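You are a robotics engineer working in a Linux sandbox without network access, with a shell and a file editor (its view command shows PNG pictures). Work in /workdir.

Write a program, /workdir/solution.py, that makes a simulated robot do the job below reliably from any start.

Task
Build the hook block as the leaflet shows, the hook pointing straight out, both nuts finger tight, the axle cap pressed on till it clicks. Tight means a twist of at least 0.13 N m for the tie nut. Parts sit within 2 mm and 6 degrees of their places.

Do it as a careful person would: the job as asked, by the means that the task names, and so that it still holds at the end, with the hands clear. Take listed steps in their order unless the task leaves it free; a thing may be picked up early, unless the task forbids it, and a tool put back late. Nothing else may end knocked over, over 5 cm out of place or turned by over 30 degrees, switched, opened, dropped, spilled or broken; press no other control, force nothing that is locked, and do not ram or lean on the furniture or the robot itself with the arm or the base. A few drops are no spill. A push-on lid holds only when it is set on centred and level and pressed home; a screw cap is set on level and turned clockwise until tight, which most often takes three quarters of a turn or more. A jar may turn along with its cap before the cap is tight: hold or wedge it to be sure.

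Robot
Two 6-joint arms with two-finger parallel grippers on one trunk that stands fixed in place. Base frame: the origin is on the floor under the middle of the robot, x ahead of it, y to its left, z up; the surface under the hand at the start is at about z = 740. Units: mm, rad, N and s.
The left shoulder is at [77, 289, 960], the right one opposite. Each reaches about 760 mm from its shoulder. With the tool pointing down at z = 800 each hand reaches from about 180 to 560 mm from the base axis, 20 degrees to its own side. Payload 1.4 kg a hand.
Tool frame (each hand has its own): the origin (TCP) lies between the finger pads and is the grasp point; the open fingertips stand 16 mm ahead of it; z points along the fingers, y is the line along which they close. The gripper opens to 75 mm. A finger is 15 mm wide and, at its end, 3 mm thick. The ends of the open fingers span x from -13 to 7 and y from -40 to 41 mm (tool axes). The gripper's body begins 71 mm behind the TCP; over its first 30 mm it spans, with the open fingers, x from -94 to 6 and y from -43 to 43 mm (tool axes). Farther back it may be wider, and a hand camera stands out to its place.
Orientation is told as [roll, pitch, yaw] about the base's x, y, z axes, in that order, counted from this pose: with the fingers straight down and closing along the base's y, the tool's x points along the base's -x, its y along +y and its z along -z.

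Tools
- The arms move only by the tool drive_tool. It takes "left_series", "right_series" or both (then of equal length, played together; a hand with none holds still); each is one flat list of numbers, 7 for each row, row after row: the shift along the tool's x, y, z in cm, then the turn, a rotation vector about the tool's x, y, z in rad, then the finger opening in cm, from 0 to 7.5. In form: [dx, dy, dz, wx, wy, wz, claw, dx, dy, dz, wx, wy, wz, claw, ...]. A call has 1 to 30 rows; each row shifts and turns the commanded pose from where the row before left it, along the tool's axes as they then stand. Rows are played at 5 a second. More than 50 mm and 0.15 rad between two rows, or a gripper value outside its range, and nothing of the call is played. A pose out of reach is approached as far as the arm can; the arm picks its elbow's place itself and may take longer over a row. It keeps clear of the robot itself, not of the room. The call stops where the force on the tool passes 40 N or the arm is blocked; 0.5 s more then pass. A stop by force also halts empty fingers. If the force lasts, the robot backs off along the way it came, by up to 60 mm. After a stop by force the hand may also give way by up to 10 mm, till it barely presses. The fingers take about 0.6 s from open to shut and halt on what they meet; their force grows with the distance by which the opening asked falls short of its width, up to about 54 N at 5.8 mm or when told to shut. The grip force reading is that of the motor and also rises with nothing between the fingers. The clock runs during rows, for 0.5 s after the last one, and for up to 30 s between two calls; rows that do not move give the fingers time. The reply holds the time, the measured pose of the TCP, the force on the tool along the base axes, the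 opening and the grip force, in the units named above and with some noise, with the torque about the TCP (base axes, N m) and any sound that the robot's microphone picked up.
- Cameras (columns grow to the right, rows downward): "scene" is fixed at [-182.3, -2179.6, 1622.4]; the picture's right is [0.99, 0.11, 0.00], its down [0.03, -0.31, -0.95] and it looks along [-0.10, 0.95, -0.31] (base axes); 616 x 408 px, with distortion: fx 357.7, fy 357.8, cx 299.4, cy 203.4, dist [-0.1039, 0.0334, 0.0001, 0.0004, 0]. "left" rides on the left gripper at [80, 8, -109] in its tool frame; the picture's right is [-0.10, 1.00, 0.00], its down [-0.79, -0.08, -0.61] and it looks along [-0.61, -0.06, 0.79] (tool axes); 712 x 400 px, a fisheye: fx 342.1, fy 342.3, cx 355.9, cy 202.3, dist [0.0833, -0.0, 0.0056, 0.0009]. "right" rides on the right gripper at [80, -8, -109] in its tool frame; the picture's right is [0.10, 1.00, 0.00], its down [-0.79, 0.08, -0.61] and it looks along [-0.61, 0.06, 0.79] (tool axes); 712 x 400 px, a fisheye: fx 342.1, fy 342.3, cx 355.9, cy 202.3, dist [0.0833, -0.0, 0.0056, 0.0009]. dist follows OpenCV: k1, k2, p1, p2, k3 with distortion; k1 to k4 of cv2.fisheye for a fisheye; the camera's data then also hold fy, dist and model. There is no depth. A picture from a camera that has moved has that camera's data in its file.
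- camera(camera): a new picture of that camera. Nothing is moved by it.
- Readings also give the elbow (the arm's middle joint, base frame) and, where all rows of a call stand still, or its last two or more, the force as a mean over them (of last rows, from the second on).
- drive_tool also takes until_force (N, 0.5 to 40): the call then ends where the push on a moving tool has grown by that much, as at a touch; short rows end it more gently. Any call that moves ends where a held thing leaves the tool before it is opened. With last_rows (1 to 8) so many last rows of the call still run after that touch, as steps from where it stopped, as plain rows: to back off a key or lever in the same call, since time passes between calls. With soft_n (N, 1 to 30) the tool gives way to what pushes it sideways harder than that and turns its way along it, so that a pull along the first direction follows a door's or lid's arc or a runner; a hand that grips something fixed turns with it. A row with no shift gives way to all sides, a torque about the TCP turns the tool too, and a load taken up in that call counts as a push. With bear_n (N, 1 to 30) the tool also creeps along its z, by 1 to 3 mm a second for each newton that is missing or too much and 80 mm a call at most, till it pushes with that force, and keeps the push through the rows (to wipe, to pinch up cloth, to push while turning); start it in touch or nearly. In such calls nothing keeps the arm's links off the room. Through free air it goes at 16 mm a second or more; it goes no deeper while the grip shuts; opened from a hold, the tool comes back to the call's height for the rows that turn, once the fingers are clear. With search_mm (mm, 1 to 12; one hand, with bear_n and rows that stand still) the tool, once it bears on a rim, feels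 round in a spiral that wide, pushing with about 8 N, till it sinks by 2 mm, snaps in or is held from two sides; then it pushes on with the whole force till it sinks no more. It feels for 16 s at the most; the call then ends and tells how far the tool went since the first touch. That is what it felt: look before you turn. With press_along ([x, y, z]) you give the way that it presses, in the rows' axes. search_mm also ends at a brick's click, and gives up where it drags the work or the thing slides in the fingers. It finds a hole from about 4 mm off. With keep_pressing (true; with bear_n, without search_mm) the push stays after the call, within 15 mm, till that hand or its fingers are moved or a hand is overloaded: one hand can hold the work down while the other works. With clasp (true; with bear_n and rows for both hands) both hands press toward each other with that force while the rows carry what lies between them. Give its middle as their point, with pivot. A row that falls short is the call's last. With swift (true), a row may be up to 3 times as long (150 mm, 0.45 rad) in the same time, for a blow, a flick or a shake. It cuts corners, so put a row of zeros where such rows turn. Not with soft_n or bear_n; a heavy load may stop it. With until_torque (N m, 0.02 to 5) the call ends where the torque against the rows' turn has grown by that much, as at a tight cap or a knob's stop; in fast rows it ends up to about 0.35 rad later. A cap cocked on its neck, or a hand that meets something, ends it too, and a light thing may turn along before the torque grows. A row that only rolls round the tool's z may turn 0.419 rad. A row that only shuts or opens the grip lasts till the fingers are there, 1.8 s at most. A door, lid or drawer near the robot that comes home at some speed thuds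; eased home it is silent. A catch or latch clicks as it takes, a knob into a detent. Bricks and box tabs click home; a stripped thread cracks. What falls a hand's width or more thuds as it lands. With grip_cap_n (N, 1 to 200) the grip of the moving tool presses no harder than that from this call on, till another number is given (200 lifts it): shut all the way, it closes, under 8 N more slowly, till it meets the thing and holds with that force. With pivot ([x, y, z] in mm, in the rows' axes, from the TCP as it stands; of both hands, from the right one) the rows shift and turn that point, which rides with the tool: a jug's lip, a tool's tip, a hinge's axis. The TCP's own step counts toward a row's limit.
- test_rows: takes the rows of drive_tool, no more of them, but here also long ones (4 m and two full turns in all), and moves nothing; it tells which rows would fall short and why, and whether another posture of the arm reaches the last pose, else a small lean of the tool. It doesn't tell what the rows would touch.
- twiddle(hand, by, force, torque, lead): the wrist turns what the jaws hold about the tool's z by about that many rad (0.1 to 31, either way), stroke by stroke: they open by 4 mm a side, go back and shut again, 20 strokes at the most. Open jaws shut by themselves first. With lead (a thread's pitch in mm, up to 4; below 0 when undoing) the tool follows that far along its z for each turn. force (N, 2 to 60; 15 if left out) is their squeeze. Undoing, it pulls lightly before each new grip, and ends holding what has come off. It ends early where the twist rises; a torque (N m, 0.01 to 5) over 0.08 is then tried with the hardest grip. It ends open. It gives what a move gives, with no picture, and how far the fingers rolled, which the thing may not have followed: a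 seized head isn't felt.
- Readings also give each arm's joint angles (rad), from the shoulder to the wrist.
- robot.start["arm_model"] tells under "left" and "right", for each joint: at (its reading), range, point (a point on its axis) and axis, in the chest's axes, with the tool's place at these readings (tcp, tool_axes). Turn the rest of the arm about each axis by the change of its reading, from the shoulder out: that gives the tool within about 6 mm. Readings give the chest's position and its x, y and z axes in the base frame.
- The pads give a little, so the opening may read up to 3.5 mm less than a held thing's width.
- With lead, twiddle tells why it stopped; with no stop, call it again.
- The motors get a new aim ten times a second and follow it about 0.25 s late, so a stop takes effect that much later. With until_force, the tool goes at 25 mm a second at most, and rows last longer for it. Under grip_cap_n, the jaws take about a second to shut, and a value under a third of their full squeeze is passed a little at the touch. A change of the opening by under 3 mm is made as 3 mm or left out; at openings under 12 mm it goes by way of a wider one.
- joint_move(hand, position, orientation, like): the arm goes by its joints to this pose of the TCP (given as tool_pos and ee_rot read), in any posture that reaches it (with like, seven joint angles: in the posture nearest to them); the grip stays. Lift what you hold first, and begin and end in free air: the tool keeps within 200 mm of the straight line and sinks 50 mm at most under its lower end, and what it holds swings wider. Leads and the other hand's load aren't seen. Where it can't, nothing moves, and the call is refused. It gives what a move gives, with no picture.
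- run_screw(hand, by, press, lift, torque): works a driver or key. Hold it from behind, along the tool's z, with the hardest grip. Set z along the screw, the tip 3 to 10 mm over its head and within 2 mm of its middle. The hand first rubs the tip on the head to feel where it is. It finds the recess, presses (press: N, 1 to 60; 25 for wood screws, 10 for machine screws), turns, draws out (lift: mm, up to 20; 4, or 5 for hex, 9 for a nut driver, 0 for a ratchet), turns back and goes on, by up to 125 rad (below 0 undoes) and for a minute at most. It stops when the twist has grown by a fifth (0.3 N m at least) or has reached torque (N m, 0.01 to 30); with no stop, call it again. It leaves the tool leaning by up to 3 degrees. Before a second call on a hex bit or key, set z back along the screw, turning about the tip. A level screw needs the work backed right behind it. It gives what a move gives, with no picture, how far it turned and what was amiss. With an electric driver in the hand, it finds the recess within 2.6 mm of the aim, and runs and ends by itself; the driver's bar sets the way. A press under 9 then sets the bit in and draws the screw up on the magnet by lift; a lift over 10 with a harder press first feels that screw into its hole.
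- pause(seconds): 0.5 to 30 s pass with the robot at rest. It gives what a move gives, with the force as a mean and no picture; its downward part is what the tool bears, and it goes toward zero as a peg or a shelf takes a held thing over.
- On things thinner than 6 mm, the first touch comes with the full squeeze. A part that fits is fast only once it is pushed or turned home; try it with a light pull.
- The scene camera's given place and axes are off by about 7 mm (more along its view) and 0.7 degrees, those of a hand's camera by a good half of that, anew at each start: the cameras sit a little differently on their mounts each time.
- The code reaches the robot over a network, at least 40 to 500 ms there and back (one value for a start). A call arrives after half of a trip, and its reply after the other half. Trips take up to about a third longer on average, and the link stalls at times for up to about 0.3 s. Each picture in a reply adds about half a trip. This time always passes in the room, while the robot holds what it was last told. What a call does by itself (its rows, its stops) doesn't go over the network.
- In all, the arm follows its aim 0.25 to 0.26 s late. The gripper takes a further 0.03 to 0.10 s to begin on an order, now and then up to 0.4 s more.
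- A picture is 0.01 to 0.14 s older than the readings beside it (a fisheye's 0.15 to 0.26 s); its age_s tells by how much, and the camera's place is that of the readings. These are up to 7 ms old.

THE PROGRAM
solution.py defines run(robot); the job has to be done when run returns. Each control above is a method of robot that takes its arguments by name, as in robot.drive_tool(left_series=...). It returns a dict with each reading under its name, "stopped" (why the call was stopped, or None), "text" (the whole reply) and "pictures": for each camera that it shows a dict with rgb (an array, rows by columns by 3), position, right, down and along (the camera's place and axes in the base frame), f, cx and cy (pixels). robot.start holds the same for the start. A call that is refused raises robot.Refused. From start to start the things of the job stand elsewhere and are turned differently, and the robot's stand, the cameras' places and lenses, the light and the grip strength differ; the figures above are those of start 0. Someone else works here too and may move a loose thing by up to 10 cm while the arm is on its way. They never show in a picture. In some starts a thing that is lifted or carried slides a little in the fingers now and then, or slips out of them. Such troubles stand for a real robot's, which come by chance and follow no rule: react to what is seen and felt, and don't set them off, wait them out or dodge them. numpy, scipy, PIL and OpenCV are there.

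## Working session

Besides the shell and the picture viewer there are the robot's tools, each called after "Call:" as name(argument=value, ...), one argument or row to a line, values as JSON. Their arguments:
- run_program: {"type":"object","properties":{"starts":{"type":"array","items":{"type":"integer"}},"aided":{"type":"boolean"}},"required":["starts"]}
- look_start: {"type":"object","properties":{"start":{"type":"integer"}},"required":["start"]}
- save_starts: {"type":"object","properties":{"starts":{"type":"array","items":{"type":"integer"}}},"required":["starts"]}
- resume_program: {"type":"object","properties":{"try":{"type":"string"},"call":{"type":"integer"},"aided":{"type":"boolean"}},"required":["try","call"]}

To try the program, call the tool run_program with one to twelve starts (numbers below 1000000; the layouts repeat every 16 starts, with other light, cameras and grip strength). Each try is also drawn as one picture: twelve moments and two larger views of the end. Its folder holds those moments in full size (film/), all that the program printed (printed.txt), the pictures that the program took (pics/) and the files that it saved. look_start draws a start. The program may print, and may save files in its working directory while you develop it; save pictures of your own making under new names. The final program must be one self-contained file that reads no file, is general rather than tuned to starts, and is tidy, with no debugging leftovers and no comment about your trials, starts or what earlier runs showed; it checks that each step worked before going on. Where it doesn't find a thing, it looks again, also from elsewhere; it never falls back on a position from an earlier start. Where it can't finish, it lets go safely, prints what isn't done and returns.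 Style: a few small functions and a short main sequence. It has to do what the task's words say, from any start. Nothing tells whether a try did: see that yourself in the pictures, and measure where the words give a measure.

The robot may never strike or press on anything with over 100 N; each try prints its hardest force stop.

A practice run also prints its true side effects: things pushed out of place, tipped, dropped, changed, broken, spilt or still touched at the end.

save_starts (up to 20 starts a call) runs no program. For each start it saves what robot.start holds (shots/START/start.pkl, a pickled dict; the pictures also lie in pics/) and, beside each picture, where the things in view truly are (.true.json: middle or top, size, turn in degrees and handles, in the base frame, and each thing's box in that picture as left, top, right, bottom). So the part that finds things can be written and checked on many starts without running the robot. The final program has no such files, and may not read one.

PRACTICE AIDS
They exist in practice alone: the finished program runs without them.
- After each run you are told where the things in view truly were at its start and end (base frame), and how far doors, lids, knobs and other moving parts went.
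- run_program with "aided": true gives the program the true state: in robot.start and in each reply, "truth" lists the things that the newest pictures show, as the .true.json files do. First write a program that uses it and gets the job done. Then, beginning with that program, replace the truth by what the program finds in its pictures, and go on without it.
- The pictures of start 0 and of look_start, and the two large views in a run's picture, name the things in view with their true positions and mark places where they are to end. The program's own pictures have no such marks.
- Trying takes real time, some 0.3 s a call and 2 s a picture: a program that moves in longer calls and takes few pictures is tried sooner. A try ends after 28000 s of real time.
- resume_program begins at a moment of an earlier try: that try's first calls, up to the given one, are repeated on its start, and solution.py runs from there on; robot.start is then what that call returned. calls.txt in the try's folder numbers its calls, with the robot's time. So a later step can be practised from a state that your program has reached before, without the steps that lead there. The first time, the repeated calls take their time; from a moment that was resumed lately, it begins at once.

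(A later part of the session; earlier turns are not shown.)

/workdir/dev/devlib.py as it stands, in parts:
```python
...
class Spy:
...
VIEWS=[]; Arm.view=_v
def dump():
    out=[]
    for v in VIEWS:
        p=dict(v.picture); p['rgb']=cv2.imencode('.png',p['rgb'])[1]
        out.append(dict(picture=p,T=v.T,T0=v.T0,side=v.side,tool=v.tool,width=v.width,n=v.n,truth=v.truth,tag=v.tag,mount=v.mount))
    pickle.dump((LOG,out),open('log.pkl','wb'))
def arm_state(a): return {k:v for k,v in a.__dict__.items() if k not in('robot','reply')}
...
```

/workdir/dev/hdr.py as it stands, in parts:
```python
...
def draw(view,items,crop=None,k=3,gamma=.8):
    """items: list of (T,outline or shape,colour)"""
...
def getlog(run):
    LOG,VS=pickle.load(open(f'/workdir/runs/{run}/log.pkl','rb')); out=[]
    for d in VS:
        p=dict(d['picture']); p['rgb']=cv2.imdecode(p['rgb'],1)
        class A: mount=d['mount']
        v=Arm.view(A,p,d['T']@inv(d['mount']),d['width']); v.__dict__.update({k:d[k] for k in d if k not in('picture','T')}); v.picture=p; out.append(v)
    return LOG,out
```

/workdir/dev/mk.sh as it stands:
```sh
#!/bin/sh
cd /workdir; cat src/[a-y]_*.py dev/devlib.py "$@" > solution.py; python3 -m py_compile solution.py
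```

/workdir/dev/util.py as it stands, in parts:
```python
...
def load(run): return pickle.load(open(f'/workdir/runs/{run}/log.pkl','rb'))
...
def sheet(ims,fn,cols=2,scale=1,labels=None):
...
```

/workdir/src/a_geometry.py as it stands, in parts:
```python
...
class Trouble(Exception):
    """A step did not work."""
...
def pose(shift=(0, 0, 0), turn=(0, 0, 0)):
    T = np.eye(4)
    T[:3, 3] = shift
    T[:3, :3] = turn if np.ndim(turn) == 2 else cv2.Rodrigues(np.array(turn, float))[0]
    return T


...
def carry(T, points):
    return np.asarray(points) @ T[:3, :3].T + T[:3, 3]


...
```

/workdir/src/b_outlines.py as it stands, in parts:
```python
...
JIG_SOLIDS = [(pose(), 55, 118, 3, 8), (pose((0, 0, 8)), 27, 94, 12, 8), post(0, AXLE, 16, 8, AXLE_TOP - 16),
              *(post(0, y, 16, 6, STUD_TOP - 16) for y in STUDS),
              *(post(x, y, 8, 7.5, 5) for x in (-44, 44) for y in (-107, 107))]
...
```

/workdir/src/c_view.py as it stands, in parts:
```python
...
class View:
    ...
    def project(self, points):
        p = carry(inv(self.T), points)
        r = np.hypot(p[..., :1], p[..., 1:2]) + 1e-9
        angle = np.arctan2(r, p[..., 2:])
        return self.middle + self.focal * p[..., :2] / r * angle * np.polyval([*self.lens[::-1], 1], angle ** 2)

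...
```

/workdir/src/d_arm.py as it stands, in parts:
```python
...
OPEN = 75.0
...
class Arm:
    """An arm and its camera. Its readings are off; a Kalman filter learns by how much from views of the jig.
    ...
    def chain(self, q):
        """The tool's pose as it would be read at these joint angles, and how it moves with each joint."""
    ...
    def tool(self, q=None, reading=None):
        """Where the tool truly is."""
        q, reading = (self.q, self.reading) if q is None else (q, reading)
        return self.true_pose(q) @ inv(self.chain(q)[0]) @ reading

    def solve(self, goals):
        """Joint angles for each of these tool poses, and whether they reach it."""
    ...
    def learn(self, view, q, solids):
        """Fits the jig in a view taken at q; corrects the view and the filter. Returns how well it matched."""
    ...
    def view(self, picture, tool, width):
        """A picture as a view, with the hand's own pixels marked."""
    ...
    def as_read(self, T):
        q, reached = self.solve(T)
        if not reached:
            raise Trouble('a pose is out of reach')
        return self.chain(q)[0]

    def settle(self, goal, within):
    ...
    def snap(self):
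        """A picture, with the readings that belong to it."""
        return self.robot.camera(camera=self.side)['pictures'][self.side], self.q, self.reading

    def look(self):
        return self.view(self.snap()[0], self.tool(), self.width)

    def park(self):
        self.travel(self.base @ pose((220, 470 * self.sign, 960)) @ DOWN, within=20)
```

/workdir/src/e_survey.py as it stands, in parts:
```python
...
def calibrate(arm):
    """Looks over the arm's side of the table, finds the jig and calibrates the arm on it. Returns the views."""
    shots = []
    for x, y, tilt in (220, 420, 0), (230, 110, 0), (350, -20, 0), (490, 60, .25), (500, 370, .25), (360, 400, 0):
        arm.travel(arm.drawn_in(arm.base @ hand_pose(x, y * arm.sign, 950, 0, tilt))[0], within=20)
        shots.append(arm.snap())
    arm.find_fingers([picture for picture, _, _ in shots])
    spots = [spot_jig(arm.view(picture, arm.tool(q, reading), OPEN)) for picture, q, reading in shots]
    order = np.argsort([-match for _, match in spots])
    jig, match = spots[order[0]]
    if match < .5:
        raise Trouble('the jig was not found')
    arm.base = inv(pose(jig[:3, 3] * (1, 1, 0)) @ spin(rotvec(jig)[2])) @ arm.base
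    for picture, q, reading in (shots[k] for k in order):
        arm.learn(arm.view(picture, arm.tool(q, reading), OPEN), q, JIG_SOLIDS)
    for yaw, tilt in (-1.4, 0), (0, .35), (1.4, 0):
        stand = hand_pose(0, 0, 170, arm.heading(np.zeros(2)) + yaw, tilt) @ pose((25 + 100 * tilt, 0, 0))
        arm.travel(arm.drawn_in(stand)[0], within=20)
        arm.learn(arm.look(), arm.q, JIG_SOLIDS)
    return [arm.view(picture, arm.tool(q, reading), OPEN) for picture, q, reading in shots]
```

```bash
cd /workdir && cat dev/util.py && head -60 tmp/truth_all.txt && ls runs && cat runs/011_start0/printed.txt | tail -40
```

```text
import pickle,cv2,numpy as np
def load(run): return pickle.load(open(f'/workdir/runs/{run}/log.pkl','rb'))
def pics(run): return [(t,c) for t,c in load(run) if t[0]=='pic']
def sheet(ims,fn,cols=2,scale=1,labels=None):
    ims=[cv2.resize(i,None,fx=scale,fy=scale,interpolation=cv2.INTER_CUBIC) if scale!=1 else i.copy() for i in ims]
    H=max(i.shape[0] for i in ims);W=max(i.shape[1] for i in ims)
    out=np.zeros((H*((len(ims)+cols-1)//cols),W*cols,3),'u1')
    for k,i in enumerate(ims):
        i=np.ascontiguousarray(i)
        cv2.putText(i,str(labels[k]) if labels else str(k),(3,14),0,0.5,(255,0,255),1)
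        out[k//cols*H:k//cols*H+i.shape[0],k%cols*W:k%cols*W+i.shape[1]]=i
    cv2.imwrite(fn,out[:,:,::-1])
from scipy.spatial.transform import Rotation as Rot
def camR(c): 
    u,s,v=np.linalg.svd(np.array([c['right'],c['down'],c['along']]).T); return u@v
def projc(c,q):
    r=np.hypot(q[...,0],q[...,1])+1e-9;th=np.arctan2(r,q[...,2]);k=c['dist']
    td=th*(1+k[0]*th**2+k[1]*th**4+k[2]*th**6+k[3]*th**8)
    return np.stack([c['cx']+c['f']*td*q[...,0]/r, c['cy']+c['fy']*td*q[...,1]/r],-1)
def proj(c,P,R=None,t=None):
    R=camR(c) if R is None else R; t=np.array(c['position']) if t is None else t
    return projc(c,(np.asarray(P,float)-t)@R)
def rayc(c,uv):
    uv=np.asarray(uv,float); x=(uv[...,0]-c['cx'])/c['f'];y=(uv[...,1]-c['cy'])/c['fy'];td=np.hypot(x,y)+1e-12;k=c['dist'];th=td.copy()
    for _ in range(12): th=td/(1+k[0]*th**2+k[1]*th**4+k[2]*th**6+k[3]*th**8)
    return np.stack([np.sin(th)*x/td,np.sin(th)*y/td,np.cos(th)],-1)
def ortho(c,R,t,cx,cy,z,w,h,res):
    a,b=np.meshgrid(np.arange(-w/2,w/2,res),np.arange(-h/2,h/2,res))
    uv=proj(c,np.stack([cx+b,cy+a,z+0*a],-1),R,t).astype('f4')
    return cv2.remap(c['rgb'],uv[...,0],uv[...,1],cv2.INTER_CUBIC)
START 0 [319.0, 101.0, 970.9] [292.9, -160.3, 991.0] [-0.2, -0.1, 960.1] [0.002, -0.003, -0.002]
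    axle cap [319.0, -137.0, 746.0] [26.0, 26.0, 13.0] -132.0 0 [740.0, 753.0]
    crosshead with hook [547.0, -262.0, 759.0] [124.0, 59.0, 56.0] -85.0 14 [715.0, 803.0]
    drilled cheek [531.0, -440.0, 760.0] [188.0, 54.0, 8.0] -64.0 0 [756.0, 764.0]
    long washer rest [500.0, 140.0, 748.0] [200.0, 50.0, 16.0] -90.0 0 [740.0, 756.0]
    rope sheave [266.0, 238.0, 748.0] [84.0, 84.0, 16.0] 80.0 0 [740.0, 756.0]
    rope sheave [382.0, 99.0, 748.0] [84.0, 84.0, 16.0] -84.0 0 [740.0, 756.0]
    sheave bush [322.0, 18.0, 748.0] [24.0, 24.0, 16.0] -3.0 0 [740.0, 756.0]
    sheave bush [534.0, 301.0, 748.0] [24.0, 24.0, 16.0] 163.0 0 [740.0, 756.0]
    sheave washer [284.0, 250.0, 757.0] [38.0, 38.0, 3.0] -105.0 0 [756.0, 759.0]
    sheave washer [367.0, 284.0, 741.0] [38.0, 38.0, 3.0] -46.0 0 [740.0, 743.0]
    sheave washer [428.0, 65.0, 750.0] [38.0, 38.0, 3.0] -133.0 28 [737.0, 762.0]
    spacer tube [233.0, 24.0, 761.0] [20.0, 20.0, 42.0] -116.0 0 [740.0, 782.0]
    spacer tube [325.0, -241.0, 761.0] [20.0, 20.0, 42.0] -165.0 0 [740.0, 782.0]
    studded cheek [415.0, -129.0, 786.0] [188.0, 54.0, 75.0] -90.0 0 [748.0, 823.0]
    tie nut [289.0, -305.0, 746.0] [19.0, 22.0, 12.0] 132.0 0 [740.0, 752.0]
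    tie nut [356.0, -558.0, 746.0] [19.0, 22.0, 12.0] -174.0 0 [740.0, 752.0]
START 1 [334.6, 207.9, 971.2] [266.4, -62.2, 970.8] [-0.0, -0.0, 960.0] [0.004, 0.007, -0.002]
    axle cap [445.0, -129.0, 746.0] [26.0, 26.0, 13.0] -114.0 0 [740.0, 753.0]
    crosshead with hook [273.0, -302.0, 777.0] [124.0, 59.0, 56.0] -66.0 0 [748.0, 805.0]
    drilled cheek [459.0, -293.0, 760.0] [188.0, 54.0, 8.0] -109.0 0 [756.0, 764.0]
    long washer rest [428.0, 239.0, 748.0] [200.0, 50.0, 16.0] -84.0 0 [740.0, 756.0]
    rope sheave [318.0, 276.0, 748.0] [84.0, 84.0, 16.0] -62.0 0 [740.0, 756.0]
    rope sheave [553.0, 241.0, 748.0] [84.0, 84.0, 16.0] 135.0 0 [740.0, 756.0]
    sheave bush [194.0, 50.0, 748.0] [24.0, 24.0, 16.0] -8.0 0 [740.0, 756.0]
    sheave bush [499.0, 91.0, 748.0] [24.0, 24.0, 16.0] -110.0 0 [740.0, 756.0]
    sheave washer [255.0, 136.0, 741.0] [38.0, 38.0, 3.0] -10.0 0 [740.0, 743.0]
    sheave washer [420.0, 139.0, 753.0] [38.0, 38.0, 3.0] 96.0 38 [735.0, 770.0]
    sheave washer [518.0, 375.0, 741.0] [38.0, 38.0, 3.0] 115.0 0 [740.0, 743.0]
    spacer tube [363.0, -197.0, 761.0] [20.0, 20.0, 42.0] -89.0 0 [740.0, 782.0]
    spacer tube [471.0, 13.0, 761.0] [20.0, 20.0, 42.0] 60.0 0 [740.0, 782.0]
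    studded cheek [365.0, -29.0, 786.0] [188.0, 54.0, 75.0] -90.0 0 [748.0, 823.0]
    tie nut [190.0, -401.0, 746.0] [19.0, 22.0, 12.0] 155.0 0 [740.0, 752.0]
    tie nut [254.0, 82.0, 746.0] [19.0, 22.0, 12.0] 3.0 0 [740.0, 752.0]
START 2 [316.9, 107.6, 970.8] [309.3, -126.0, 971.2] [0.0, 0.1, 959.9] [0.002, -0.004, -0.001]
    axle cap [316.0, -213.0, 746.0] [26.0, 26.0, 13.0] -38.0 0 [740.0, 753.0]
    crosshead with hook [544.0, -175.0, 759.0] [124.0, 59.0, 56.0] -50.0 14 [715.0, 803.0]
    drilled cheek [546.0, -446.0, 760.0] [188.0, 54.0, 8.0] -71.0 0 [756.0, 764.0]
    long washer rest [568.0, 98.0, 748.0] [200.0, 50.0, 16.0] -88.0 0 [740.0, 756.0]
    rope sheave [294.0, 43.0, 748.0] [84.0, 84.0, 16.0] -47.0 0 [740.0, 756.0]
    rope sheave [338.0, 249.0, 748.0] [84.0, 84.0, 16.0] 159.0 0 [740.0, 756.0]
    sheave bush [247.0, 158.0, 748.0] [24.0, 24.0, 16.0] 153.0 0 [740.0, 756.0]
    sheave bush [333.0, -154.0, 748.0] [24.0, 24.0, 16.0] 177.0 0 [740.0, 756.0]
    sheave washer [397.0, 289.0, 741.0] [38.0, 38.0, 3.0] -97.0 0 [740.0, 743.0]
    sheave washer [547.0, -22.0, 741.0] [38.0, 38.0, 3.0] -25.0 0 [740.0, 743.0]
    sheave washer [609.0, 194.0, 741.0] [38.0, 38.0, 3.0] 177.0 0 [740.0, 743.0]
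    spacer tube [281.0, -105.0, 761.0] [20.0, 20.0, 42.0] 40.0 0 [740.0, 782.0]
    spacer tube [318.0, -57.0, 761.0] [20.0, 20.0, 42.0] 155.0 0 [740.0, 782.0]
    studded cheek [415.0, -129.0, 786.0] [188.0, 54.0, 75.0] -90.0 0 [748.0, 823.0]
    tie nut [248.0, -345.0, 746.0] [19.0, 22.0, 12.0] -163.0 0 [740.0, 752.0]
    tie nut [290.0, -287.0, 746.0] [19.0, 22.0, 12.0] -96.0 0 [740.0, 752.0]
START 3 [320.3, 93.9, 971.0] [248.3, -475.7, 1004.5] [0.0, 0.1, 960.0] [-0.003, 0.0, -0.002]
    axle cap [415.0, -354.0, 746.0] [26.0, 26.0, 13.0] -51.0 0 [740.0, 753.0]
    crosshead with hook [398.0, -485.0, 759.0] [124.0, 59.0, 56.0] 82.0 14 [715.0, 803.0]
    drilled cheek [634.0, -401.0, 760.0] [188.0, 54.0, 8.0] -105.0 0 [756.0, 764.0]
    hook rest [500.0, -340.0, 748.0] [90.0, 60.0, 16.0] -90.0 0 [740.0, 756.0]
    long washer rest [600.0, 190.0, 748.0] [200.0, 50.0, 16.0] -90.0 0 [740.0, 756.0]
    rope sheave [444.0, 117.0, 748.0] [84.0, 84.0, 16.0] 72.0 0 [740.0, 756.0]
    rope sheave [470.0, 366.0, 748.0] [84.0, 84.0, 16.0] -122.0 0 [740.0, 756.0]
    sheave bush [402.0, -24.0, 748.0] [24.0, 24.0, 16.0] -58.0 0 [740.0, 756.0]
002_start0
003_start0
004_start0
005_start0
005_start13
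005_start6
006_start0
007_start0
008_start0
009_start0
010_start0
011_start0
(-1, 0, 0) 8 read [-0.5  -0.1  -0.09] seen [-0.5  -0.29 -0.33] off [-0.07 -0.01  0.2  -0.51  1.28 -0.17]
(-1, 0, 0) 8 read [-1.98 -0.72 -0.44] seen [-1.83 -0.96 -0.86] off [-0.09  0.03  0.11 -0.36  1.04 -0.58]
(0, 1, 0) 8 read [0.6  1.39 0.36] seen [0.93 0.5  0.69] off [-0.   -0.05  0.08 -0.03  0.14 -0.25]
(0, 1, 0) 8 read [-0.1  0.2  0.1] seen [ 0.02 -0.01  0.02] off [ 0.01 -0.04 -0.04  0.09 -0.07 -0.32]
(0, -1, 0) 8 read [-0.2  -0.51 -0.88] seen [-0.47 -0.17 -0.82] off [-0.04  0.01  0.08 -0.18  0.27 -0.25]
(0, -1, 0) 8 read [-0.4  -0.49 -0.47] seen [-0.66 -0.45 -0.51] off [-0.08 -0.03  0.08 -0.45  0.32 -0.29]
(0, 0, -8) 8 read [ 0.06 -0.37 -5.29] seen [ 0.2   0.15 -5.04] off [-0.1   0.02  0.1  -0.31  0.84 -0.05]
(0, 0, 8) 8 read [-0.07  0.36  5.18] seen [-0.09 -0.14  4.68] off [-0.04  0.03  0.1  -0.33  0.34 -0.55]
(1, 0, 0) 0.5 read [1.61 0.13 1.96] seen [1.78 0.85 2.49] off [-0.04 -0.05  0.21 -0.15  1.06 -0.02]
(1, 0, 0) 0.5 read [ 0.19 -0.19 -0.3 ] seen [-0.05 -0.03 -0.25] off [-0.07 -0.04  0.19 -0.39  1.21  0.03]
(-1, 0, 0) 0.5 read [0. 0. 0.] seen [ 0.04 -0.03 -0.03] off [-0.08 -0.03  0.19 -0.35  1.18 -0.01]
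(-1, 0, 0) 0.5 read [-1.1  -0.31 -0.48] seen [-1.14 -0.63 -0.78] off [-0.06 -0.08  0.19 -0.38  0.86 -0.31]
(0, 1, 0) 0.5 read [-0.77  0.79 -0.08] seen [-0.38 -0.2  -0.36] off [-0.07 -0.04  0.1   0.01 -0.12 -0.58]
(0, 1, 0) 0.5 read [1.   1.19 0.85] seen [1.27 0.72 1.43] off [-0.09 -0.02 -0.07  0.27 -0.59  0.  ]
(0, -1, 0) 0.5 read [ 0.29 -0.48  0.1 ] seen [ 0.02  0.01 -0.  ] off [-0.09 -0.02  0.04 -0.   -0.1  -0.1 ]
(0, -1, 0) 0.5 read [-0.8  -1.3  -1.25] seen [-1.06 -0.58 -1.43] off [-0.05 -0.04  0.16 -0.25  0.61 -0.27]
(0, 0, -8) 0.5 read [-0.75 -0.09 -6.88] seen [-0.56 -0.33 -6.7 ] off [-0.01 -0.02  0.08 -0.07  0.38 -0.1 ]
(0, 0, 8) 0.5 read [0.13 0.07 6.47] seen [0.3  0.15 6.28] off [-0.03  0.    0.06  0.1   0.45 -0.29]
left [0.85 0.9  1.06 0.75 1.64 0.26]
(0, 0, 0) 1 read [0. 0. 0.] seen [-0.1   0.01  0.02] off [ 0.03 -0.01  0.16  0.84  1.41 -0.07]
(1, 0, 0) 8 read [ 1.66 -0.83  1.28] seen [ 1.21 -1.38  1.77] off [ 0.14 -0.03  0.07  0.39  0.87  0.41]
(1, 0, 0) 8 read [ 1.21 -0.49 -0.23] seen [ 0.65 -0.77 -0.32] off [ 0.16  0.03  0.14 -0.17  0.59  0.32]
(-1, 0, 0) 8 read [-1.28  0.62 -0.87] seen [-0.87  1.   -1.23] off [ 0.13  0.02  0.19  0.24  0.98 -0.04]
(-1, 0, 0) 8 read [-1.61  0.42 -1.19] seen [-0.91  0.88 -1.33] off [ 0.09  0.03  0.2   0.93  1.44 -0.18]
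(0, 1, 0) 8 read [0.52 1.3  0.63] seen [-0.59  0.7   0.37] off [ 0.08 -0.01  0.09 -0.18  0.84 -0.44]
(0, 1, 0) 8 read [-0.31  1.21  0.01] seen [-0.57  0.66 -0.06] off [ 0.21  0.06  0.07 -0.43  0.29 -0.5 ]
(0, -1, 0) 8 read [ 0.67 -1.23  1.01] seen [ 0.93 -1.08  1.68] off [ 0.12 -0.02  0.08 -0.17  0.44  0.16]
(0, -1, 0) 8 read [-0.   -1.41  0.77] seen [ 0.75 -0.9   0.86] off [0.2  0.04 0.12 0.58 0.95 0.25]
(0, 0, -8) 8 read [ 0.26  0.22 -8.27] seen [-0.02  0.03 -8.38] off [ 0.15 -0.03  0.06  0.3   0.76  0.14]
(0, 0, 8) 8 read [-0.62 -0.27  4.95] seen [-0.49  0.5   4.68] off [ 0.09  0.07  0.13  0.43  1.53 -0.14]
(1, 0, 0) 0.5 read [1.46 0.06 1.8 ] seen [ 0.91 -1.07  1.8 ] off [ 0.16  0.02  0.1  -0.13  0.4  -0.14]
(1, 0, 0) 0.5 read [ 1.19 -0.63  1.47] seen [ 0.8  -0.97  2.05] off [ 0.17 -0.    0.07 -0.52  0.05  0.44]
(-1, 0, 0) 0.5 read [ 0.02 -0.09 -0.01] seen [ 0.04  0.   -0.  ] off [ 0.16 -0.01  0.07 -0.5   0.14  0.45]
(-1, 0, 0) 0.5 read [-1.4   0.72 -1.36] seen [-0.81  1.05 -1.86] off [ 0.22 -0.    0.1   0.08  0.48 -0.05]
(0, 1, 0) 0.5 read [-0.86  1.24 -1.58] seen [-1.09  1.28 -1.62] off [ 0.23  0.05  0.04 -0.15  0.52 -0.09]
(0, 1, 0) 0.5 read [0.16 1.57 1.05] seen [-0.61  0.86  0.66] off [ 0.26  0.1   0.02 -0.92 -0.2  -0.48]
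(0, -1, 0) 0.5 read [ 0.09 -1.71  0.96] seen [ 1.   -1.12  1.57] off [ 0.18 -0.05  0.05 -0.01  0.4   0.14]
(0, -1, 0) 0.5 read [ 0.5  -1.82  0.67] seen [ 1.08 -1.36  0.74] off [0.21 0.01 0.19 0.57 0.85 0.21]
(0, 0, -8) 0.5 read [-1.04  0.83 -7.69] seen [-1.01  1.1  -7.71] off [ 0.14 -0.06  0.1   0.61  1.12  0.19]
(0, 0, 8) 0.5 read [ 0.75 -0.62  6.3 ] seen [ 0.44 -0.52  6.14] off [ 0.16 -0.05  0.16  0.29  1.22  0.03]
```

```bash
cd /workdir && python3 - <<'E'
exec(open('/workdir/dev/hdr.py').read())
LOG,V=getlog('008_start0')
print([(i,v.side,v.tag,v.n) for i,v in enumerate(V)])
W=[v for v in V if v.tag=='survey']
sheet([v.picture['rgb'] for v in W],'tmp/a.png',3)
E
```

```text
[(0, 'right', '', 14), (1, 'right', '', 14), (2, 'right', '', 14), (3, 'right', '', 14), (4, 'right', '', 14), (5, 'right', '', 14), (6, 'right', '', 14), (7, 'right', '', 14), (8, 'right', '', 14), (9, 'right', '', 14), (10, 'right', '', 14), (11, 'right', '', 14), (12, 'right', '', 16), (13, 'right', '', 18), (14, 'right', '', 20), (15, 'right', 'survey', 20), (16, 'right', 'survey', 20), (17, 'right', 'survey', 20), (18, 'right', 'survey', 20), (19, 'right', 'survey', 20), (20, 'right', 'survey', 20), (21, 'right', 'cap', 24), (22, 'right', 'cap', 29), (23, 'right', 'nut', 32), (24, 'right', 'nut', 34), (25, 'right', 'spacer', 38), (26, 'right', 'spacer', 41), (27, 'right', 'hook', 44), (28, 'right', 'hook', 48), (29, 'right', 'cheek', 51), (30, 'right', 'cheek', 54), (31, 'left', '', 67), (32, 'left', '', 67), (33, 'left', '', 67), (34, 'left', '', 67), (35, 'left', '', 67), (36, 'left', '', 67), (37, 'left', '', 67), (38, 'left', '', 67), (39, 'left', '', 67), (40, 'left', '', 67), (41, 'left', '', 67), (42, 'left', '', 67), (43, 'left', '', 69), (44, 'left', '', 71), (45, 'left', '', 73),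 (46, 'left', 'survey', 73), (47, 'left', 'survey', 73), (48, 'left', 'survey', 73), (49, 'left', 'survey', 73), (50, 'left', 'survey', 73), (51, 'left', 'survey', 73), (52, 'left', 'washer', 77), (53, 'left', 'washer', 80), (54, 'left', 'bush', 83), (55, 'left', 'bush', 85), (56, 'left', 'sheave', 90), (57, 'left', 'sheave', 93), (58, 'left', 'spacer', 95), (59, 'left', 'spacer', 98), (60, 'left', 'washer', 102), (61, 'left', 'washer', 105), (62, 'left', 'touch', 137), (63, 'left', 'sheave', 146), (64, 'left', 'sheave', 148), (65, 'left', 'sheave', 150), (66, 'left', 'sheave', 152)]
```

View /workdir/tmp/a.png

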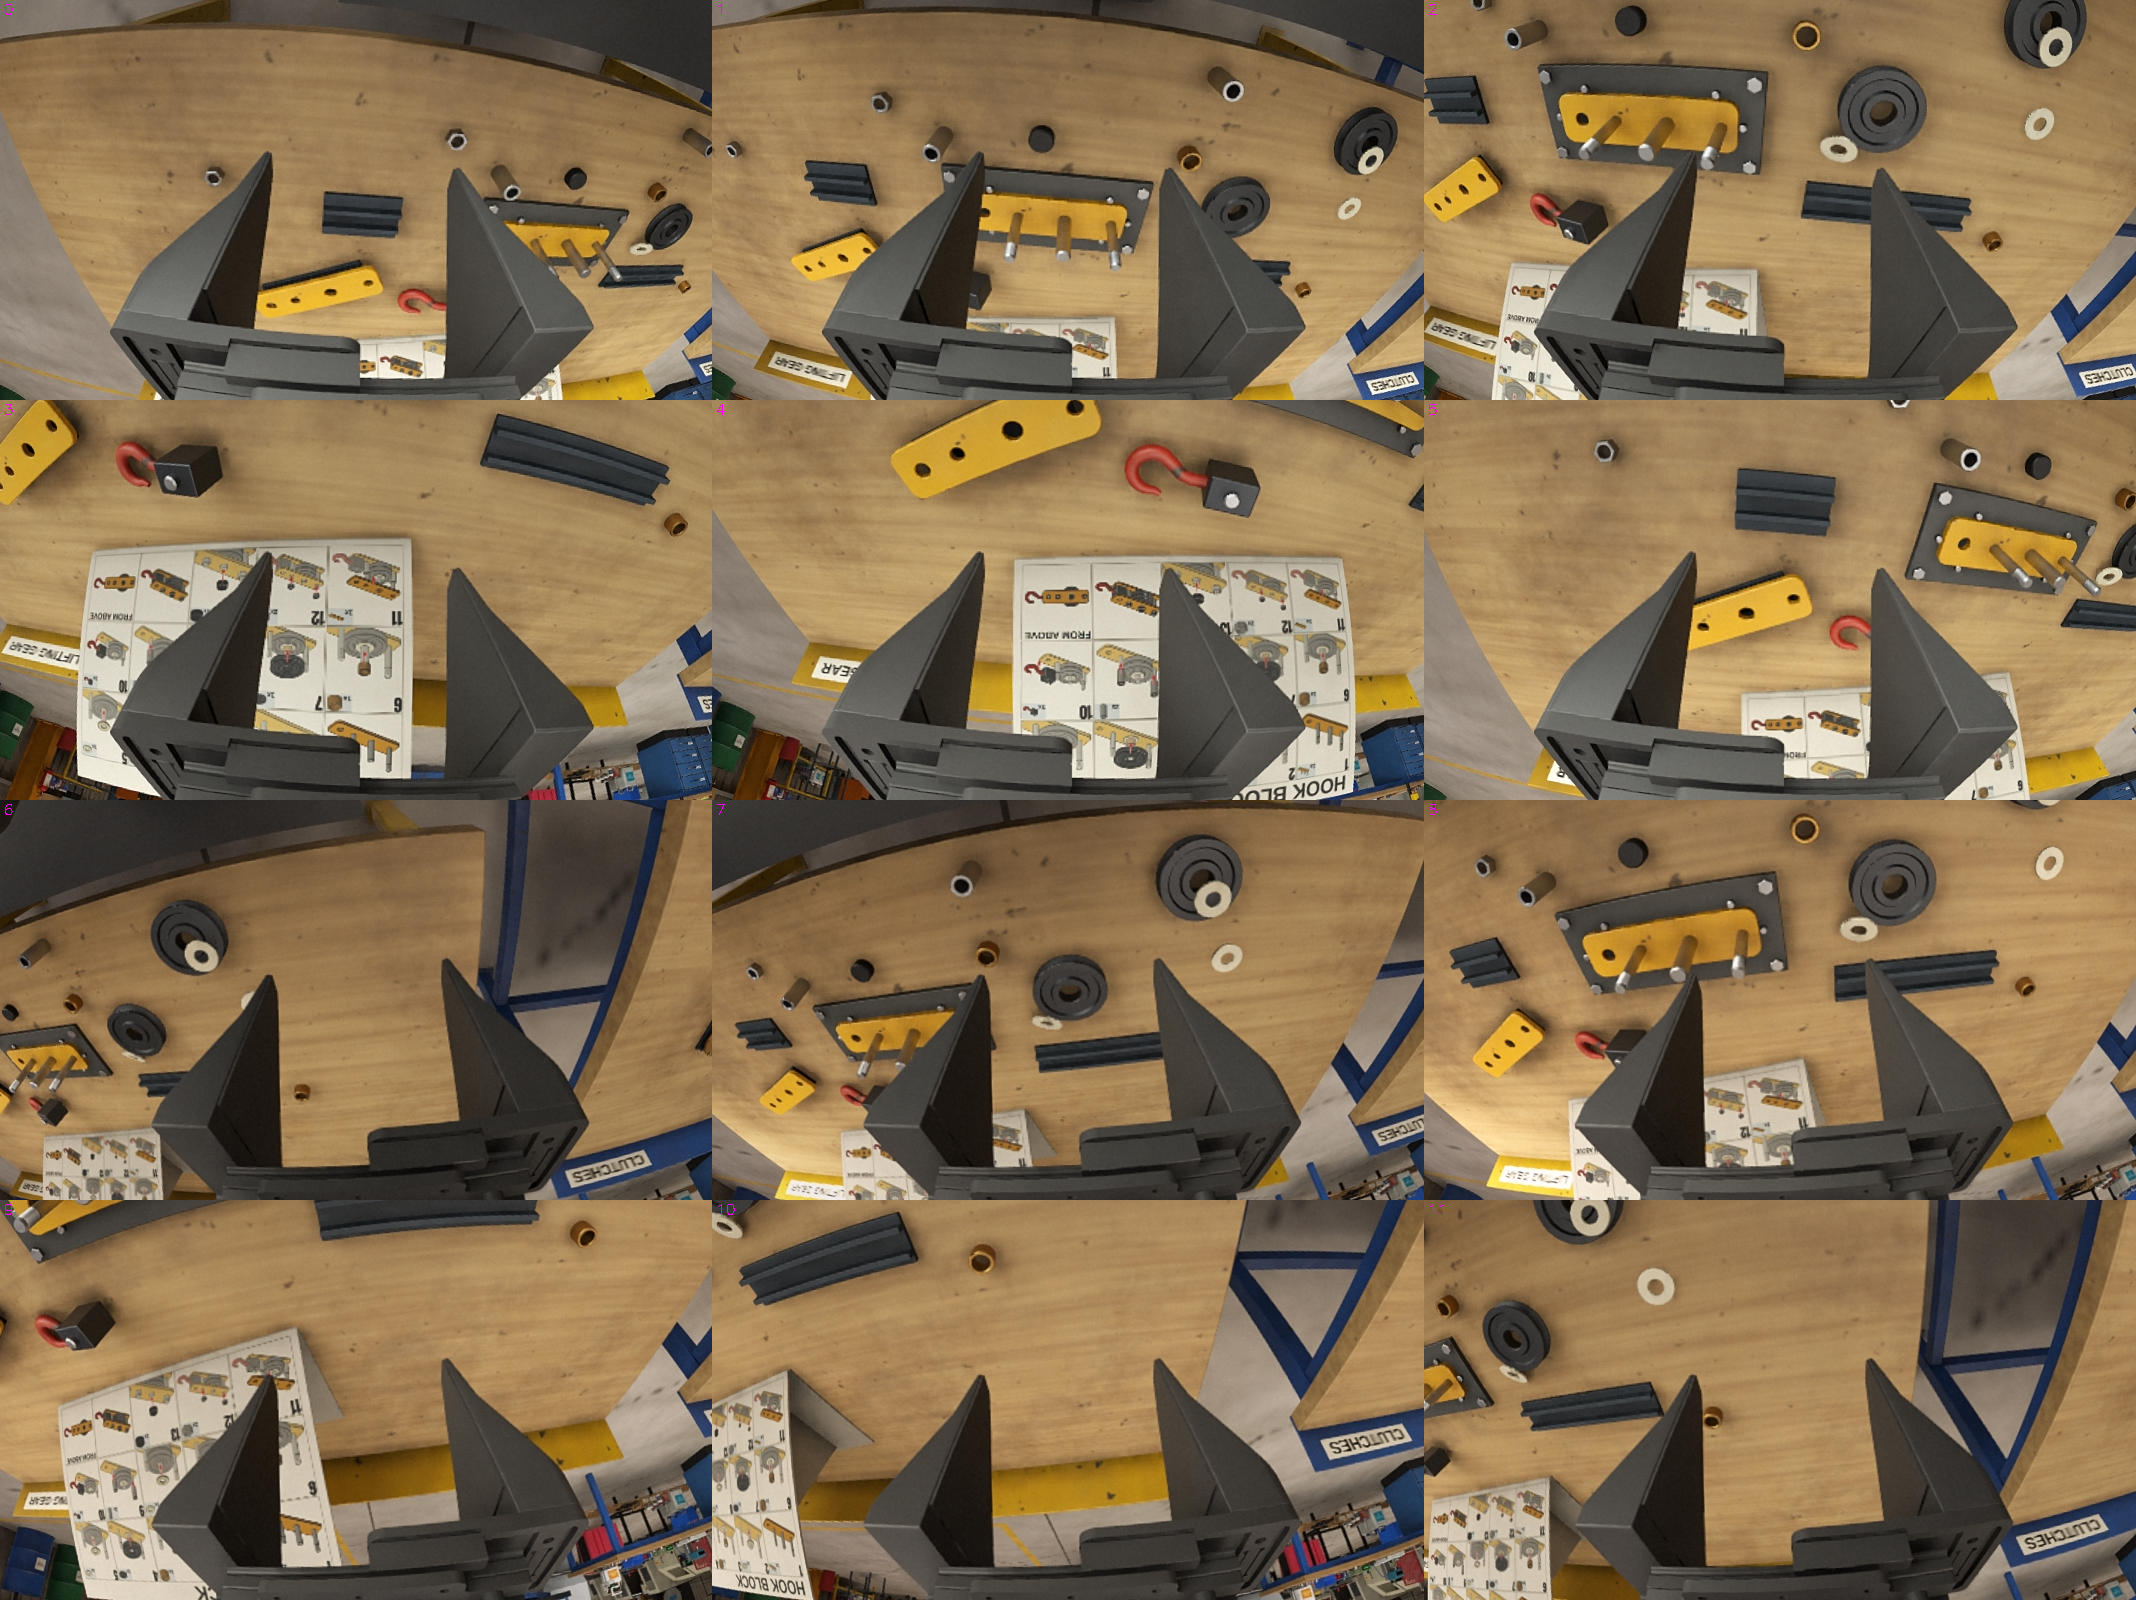

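```bash
cd /workdir && python3 - <<'E'
exec(open('/workdir/dev/hdr.py').read())
LOG,V=getlog('008_start0')
ims=[]
for i in (27,28,29,30):
    v=V[i]; print(v.T[:3,3],v.T[:3,2]); ims.append(draw(v,[],(176,20,536,300),2.5))
sheet(ims,'tmp/a.png',2)
print([t for t in V[27].truth if 'cross' in t['name'] or 'cheek' in t['name']])
E
grep -h "crosshead" tmp/truth_all.txt
```

```text
[  34.53 -153.15  192.25] [ 0.78  0.14 -0.61]
[ 95.02 -67.86 215.53] [ 0.28 -0.54 -0.79]
[  19.44 -294.26  193.03] [ 0.77 -0.15 -0.62]
[ 106.45 -236.5   214.71] [ 0.06 -0.61 -0.79]
[{'name': 'crosshead with hook', 'centre': [547.0, -262.0, 759.0], 'size': [124.0, 59.0, 56.0], 'yaw': -85.0, 'tilt': 14, 'foot_top_z': [715.0, 803.0]}, {'name': 'drilled cheek', 'centre': [531.0, -440.0, 760.0], 'size': [188.0, 54.0, 8.0], 'yaw': -64.0, 'tilt': 0, 'foot_top_z': [756.0, 764.0]}, {'name': 'cheek rest', 'centre': [531.0, -440.0, 748.0], 'size': [150.0, 50.0, 16.0], 'yaw': -64.0, 'tilt': 0, 'foot_top_z': [740.0, 756.0]}]
    crosshead with hook [547.0, -262.0, 759.0] [124.0, 59.0, 56.0] -85.0 14 [715.0, 803.0]
    crosshead with hook [273.0, -302.0, 777.0] [124.0, 59.0, 56.0] -66.0 0 [748.0, 805.0]
    crosshead with hook [544.0, -175.0, 759.0] [124.0, 59.0, 56.0] -50.0 14 [715.0, 803.0]
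    crosshead with hook [398.0, -485.0, 759.0] [124.0, 59.0, 56.0] 82.0 14 [715.0, 803.0]
    crosshead with hook [360.0, -215.0, 761.0] [124.0, 59.0, 56.0] 79.0 90 [725.0, 796.0]
    crosshead with hook [547.0, -137.0, 760.0] [124.0, 59.0, 56.0] 12.0 20 [712.0, 807.0]
    crosshead with hook [488.0, -104.0, 759.0] [124.0, 59.0, 56.0] 130.0 14 [715.0, 803.0]
    crosshead with hook [332.0, -301.0, 759.0] [124.0, 59.0, 56.0] 101.0 14 [715.0, 803.0]
    crosshead with hook [333.0, -199.0, 760.0] [124.0, 59.0, 56.0] 103.0 20 [712.0, 807.0]
    crosshead with hook [283.0, -555.0, 759.0] [124.0, 59.0, 56.0] -104.0 14 [715.0, 803.0]
    crosshead with hook [307.0, -362.0, 777.0] [124.0, 59.0, 56.0] 103.0 0 [748.0, 805.0]
    crosshead with hook [275.0, -137.0, 759.0] [124.0, 59.0, 56.0] 105.0 14 [715.0, 803.0]
    crosshead with hook [402.0, -380.0, 764.0] [124.0, 59.0, 56.0] -7.0 9 [726.0, 801.0]
    crosshead with hook [412.0, -426.0, 759.0] [124.0, 59.0, 56.0] 98.0 14 [715.0, 803.0]
    crosshead with hook [402.0, -256.0, 759.0] [124.0, 59.0, 56.0] 166.0 14 [715.0, 803.0]
    crosshead with hook [287.0, -581.0, 759.0] [124.0, 59.0, 56.0] -150.0 14 [715.0, 803.0]
```

View /workdir/tmp/a.png

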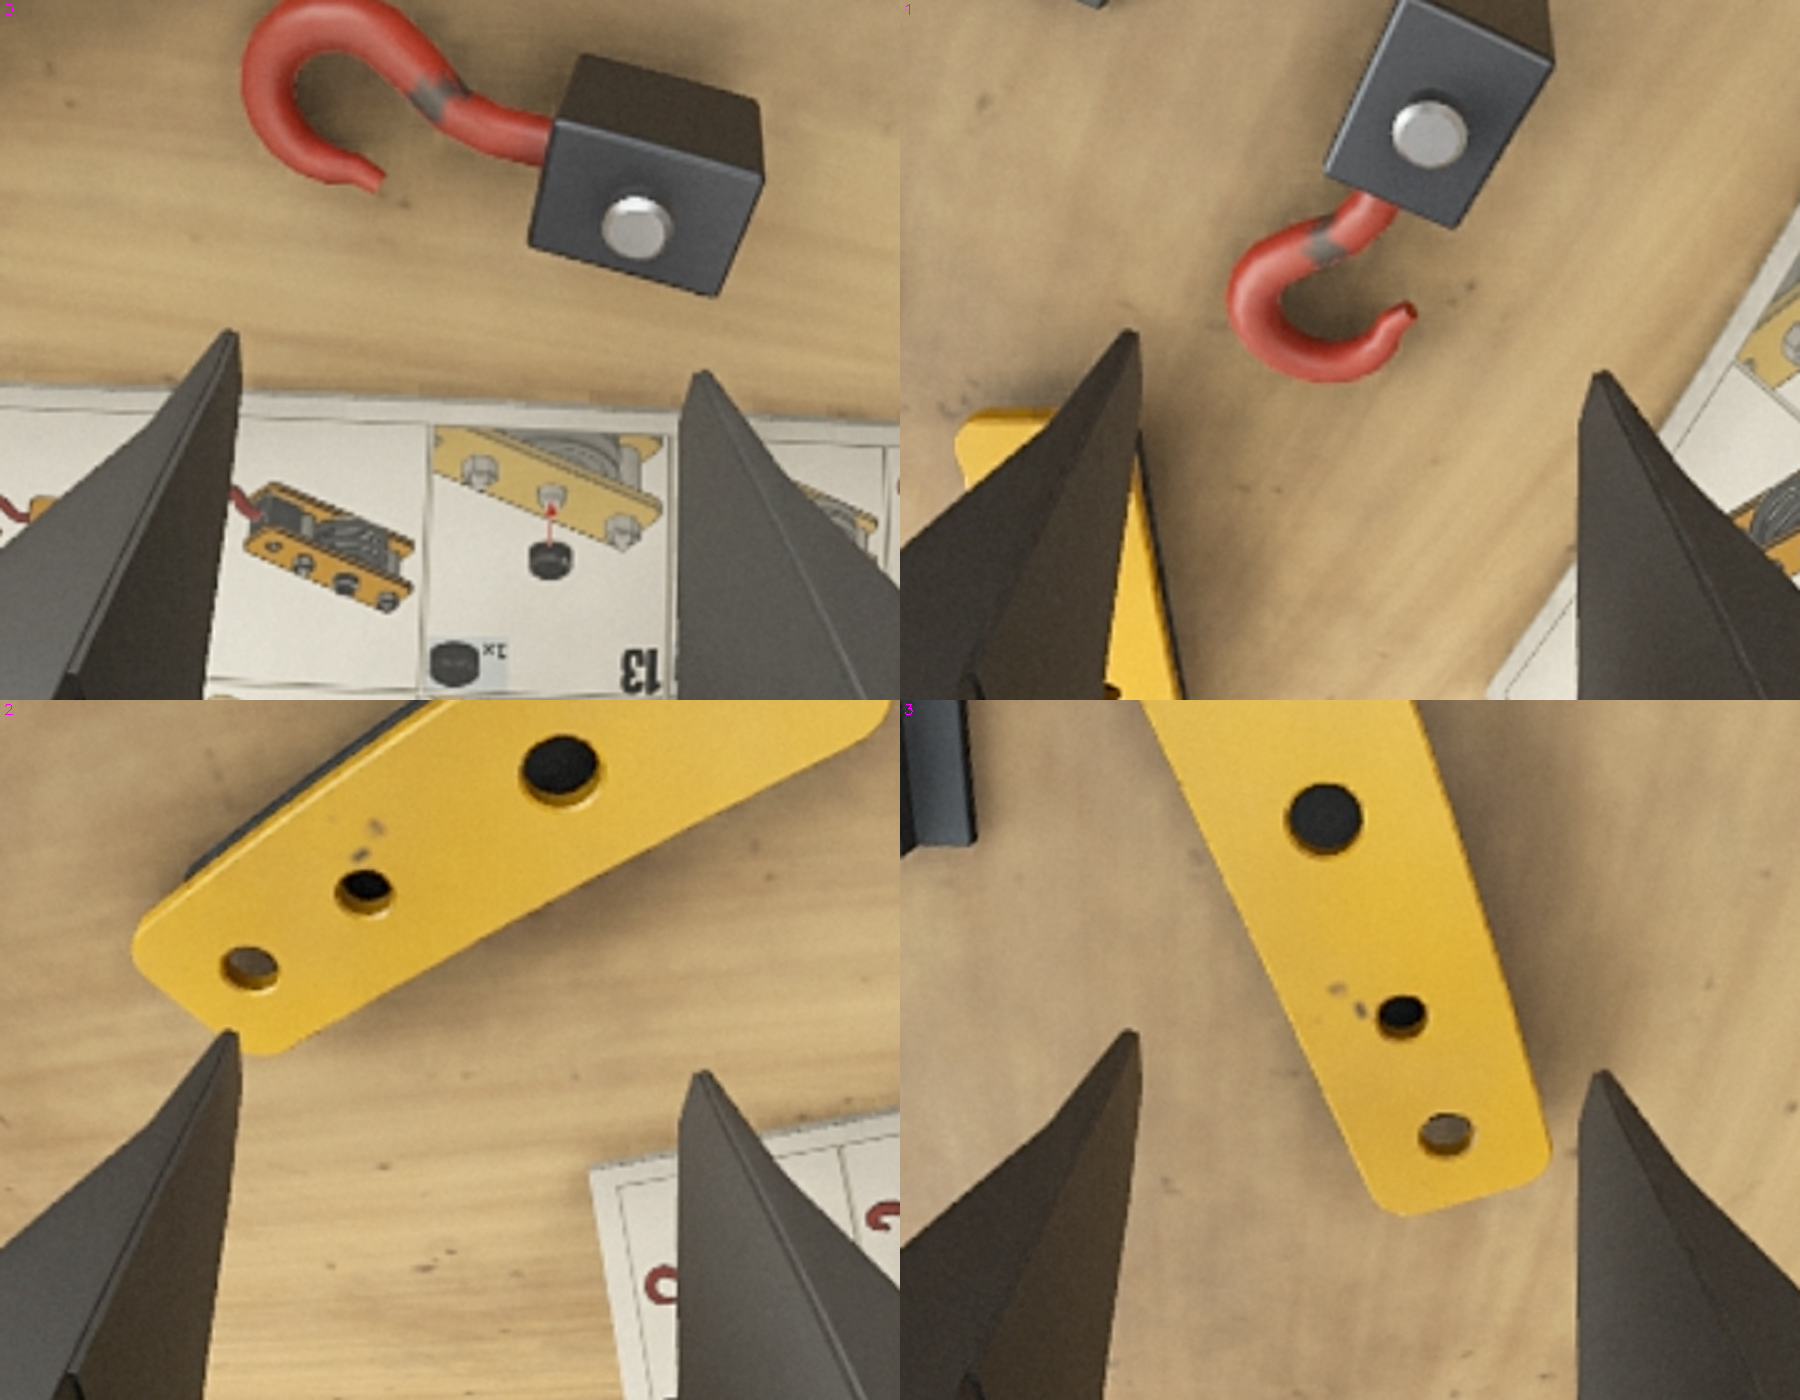

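```bash
cd /workdir && cat > dev/t_hook.py <<'E'
exec(open('/workdir/dev/hdr.py').read())
from scipy.optimize import least_squares
LOG,V=getlog('008_start0')
px=lambda u,v:np.array([(u+.5)/2.5-.5+176,(v+.5)/2.5-.5+20])
obs=[(27,(-1,-1,1),(556,122)),(27,(-1,1,1),(764,178)),(27,(1,1,1),(718,296)),(27,(1,-1,1),(529,243)),(27,(-1,-1,-1),(581,55)),(27,(-1,1,-1),(760,100)),
(28,(-1,-1,1),(426,166)),(28,(1,-1,1),(553,229)),(28,(1,1,1),(654,66)),(28,(-1,1,1),(505,-3))]
def res(p):
    T=pose(p[:3],p[3:6]); r=[V[i].project(carry(T,np.array(s)*p[6:9]))-px(*uv) for i,s,uv in obs]
    r+=[V[i].project(carry(T,(0,p[10],p[9])))-px(*uv) for i,uv in ((27,(637,230)),(28,(530,135)))]
    return np.ravel(r)
s=least_squares(res,[130,-110,25,0.24,0,0,16,20,20,28,0]); print(s.x,np.abs(s.fun).max()); T=pose(s.x[:3],s.x[3:6]); print(T, np.degrees(np.arccos(T[2,2])))
# hook in the block's middle plane
for i in (27,28,19,18):
    v=V[i]; 
    a,b=np.meshgrid(np.arange(-115,35,.2),np.arange(-45,45,.2))
    P=carry(T,np.stack([b,a,0*a],-1)); im=cv2.remap(v.rgb,*v.project(P).astype('f4').transpose(2,0,1),cv2.INTER_CUBIC).clip(0,255).astype('u1')
    im[::50,::3]=0; im[::3,25::50]=0; im[225,:]=(0,0,255); im[:,575]=(0,0,255)
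    globals().setdefault('ims',[]).append(im)
sheet(ims,'tmp/a.png',2)
E
python3 dev/t_hook.py
```

```text
[129.61 -94.51  30.04   0.26  -0.05   0.08  14.88  20.73  20.44  27.47   0.18] 3.366763156336674
[[  1.    -0.08  -0.04 129.61]
 [  0.07   0.96  -0.26 -94.51]
 [  0.06   0.26   0.96  30.04]
 [  0.     0.     0.     1.  ]] 15.399706772889514
```

View /workdir/tmp/a.png

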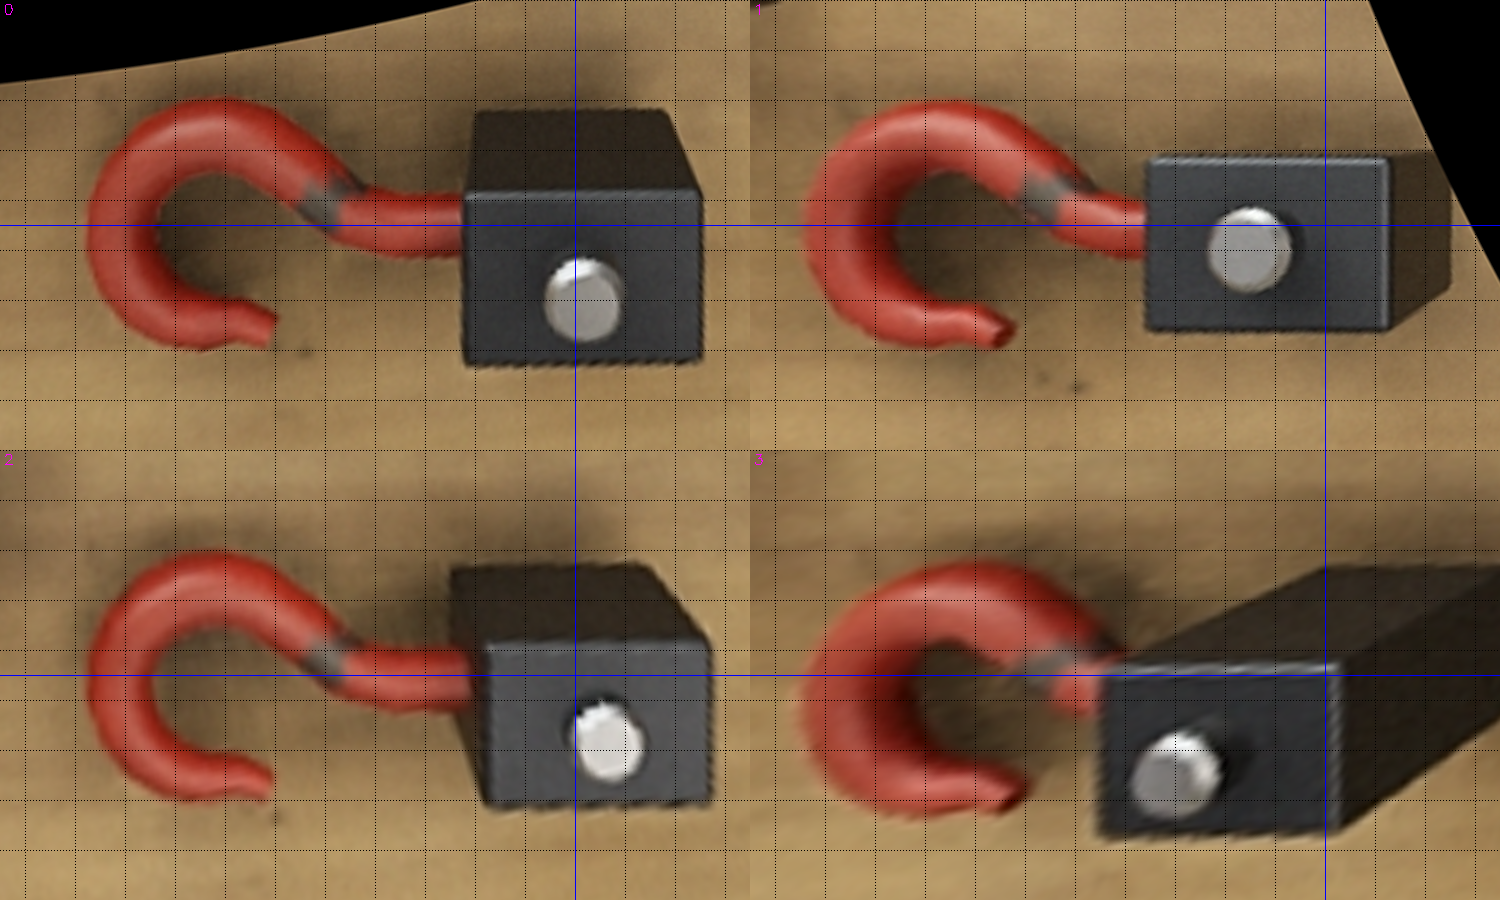

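```bash
cd /workdir
python3 - <<'E'
import re
s=open('src/d_arm.py').read()
s=s.replace('''        q, reached = self.solve(T)
        if not reached:
            raise Trouble('a pose is out of reach')
        return self.chain(q)[0]
''','''        return self.chain(self.solve(T)[0])[0]
''')
open('src/d_arm.py','w').write(s)
s=open('src/e_survey.py').read()
s=s.replace('''        arm.learn(arm.look(), arm.q, JIG_SOLIDS)
    return''','''        shots.append(arm.snap())
        arm.learn(arm.view(shots[-1][0], arm.tool(), OPEN), arm.q, JIG_SOLIDS)
    return''')
open('src/e_survey.py','w').write(s)
E
cat > dev/x5.py <<'E'
def run(robot):
    robot=Spy(robot)
    try:
        arms=[Arm(robot,s) for s in('right','left')]; t=time.process_time()
        arms[1].park(); keep=[]
        for a in arms:
            vs=calibrate(a); a.park()
            for v in vs: v.tag='survey'
            keep+=vs
        VIEWS[:]=keep
        pickle.dump([arm_state(a) for a in arms],open('arms.pkl','wb')); print('calls',robot.n,'cpu',round(time.process_time()-t,1),[inv(a.base)[:3,3].round() for a in arms])
    except Exception: traceback.print_exc()
    dump()
E
dev/mk.sh dev/x5.py; python3 -c "
import pickle;s=pickle.load(open('shots/0/start.pkl','rb'));print(s['arm_model']['left']['range'])"
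```

```text
[[-2.58309, 3.01942], [-1.53589, 2.05949], [0.0, 0.0], [0.03491, 3.05433], [-1.53589, 1.53589], [0.03491, 3.10669], [-2.05949, 2.05949]]
```

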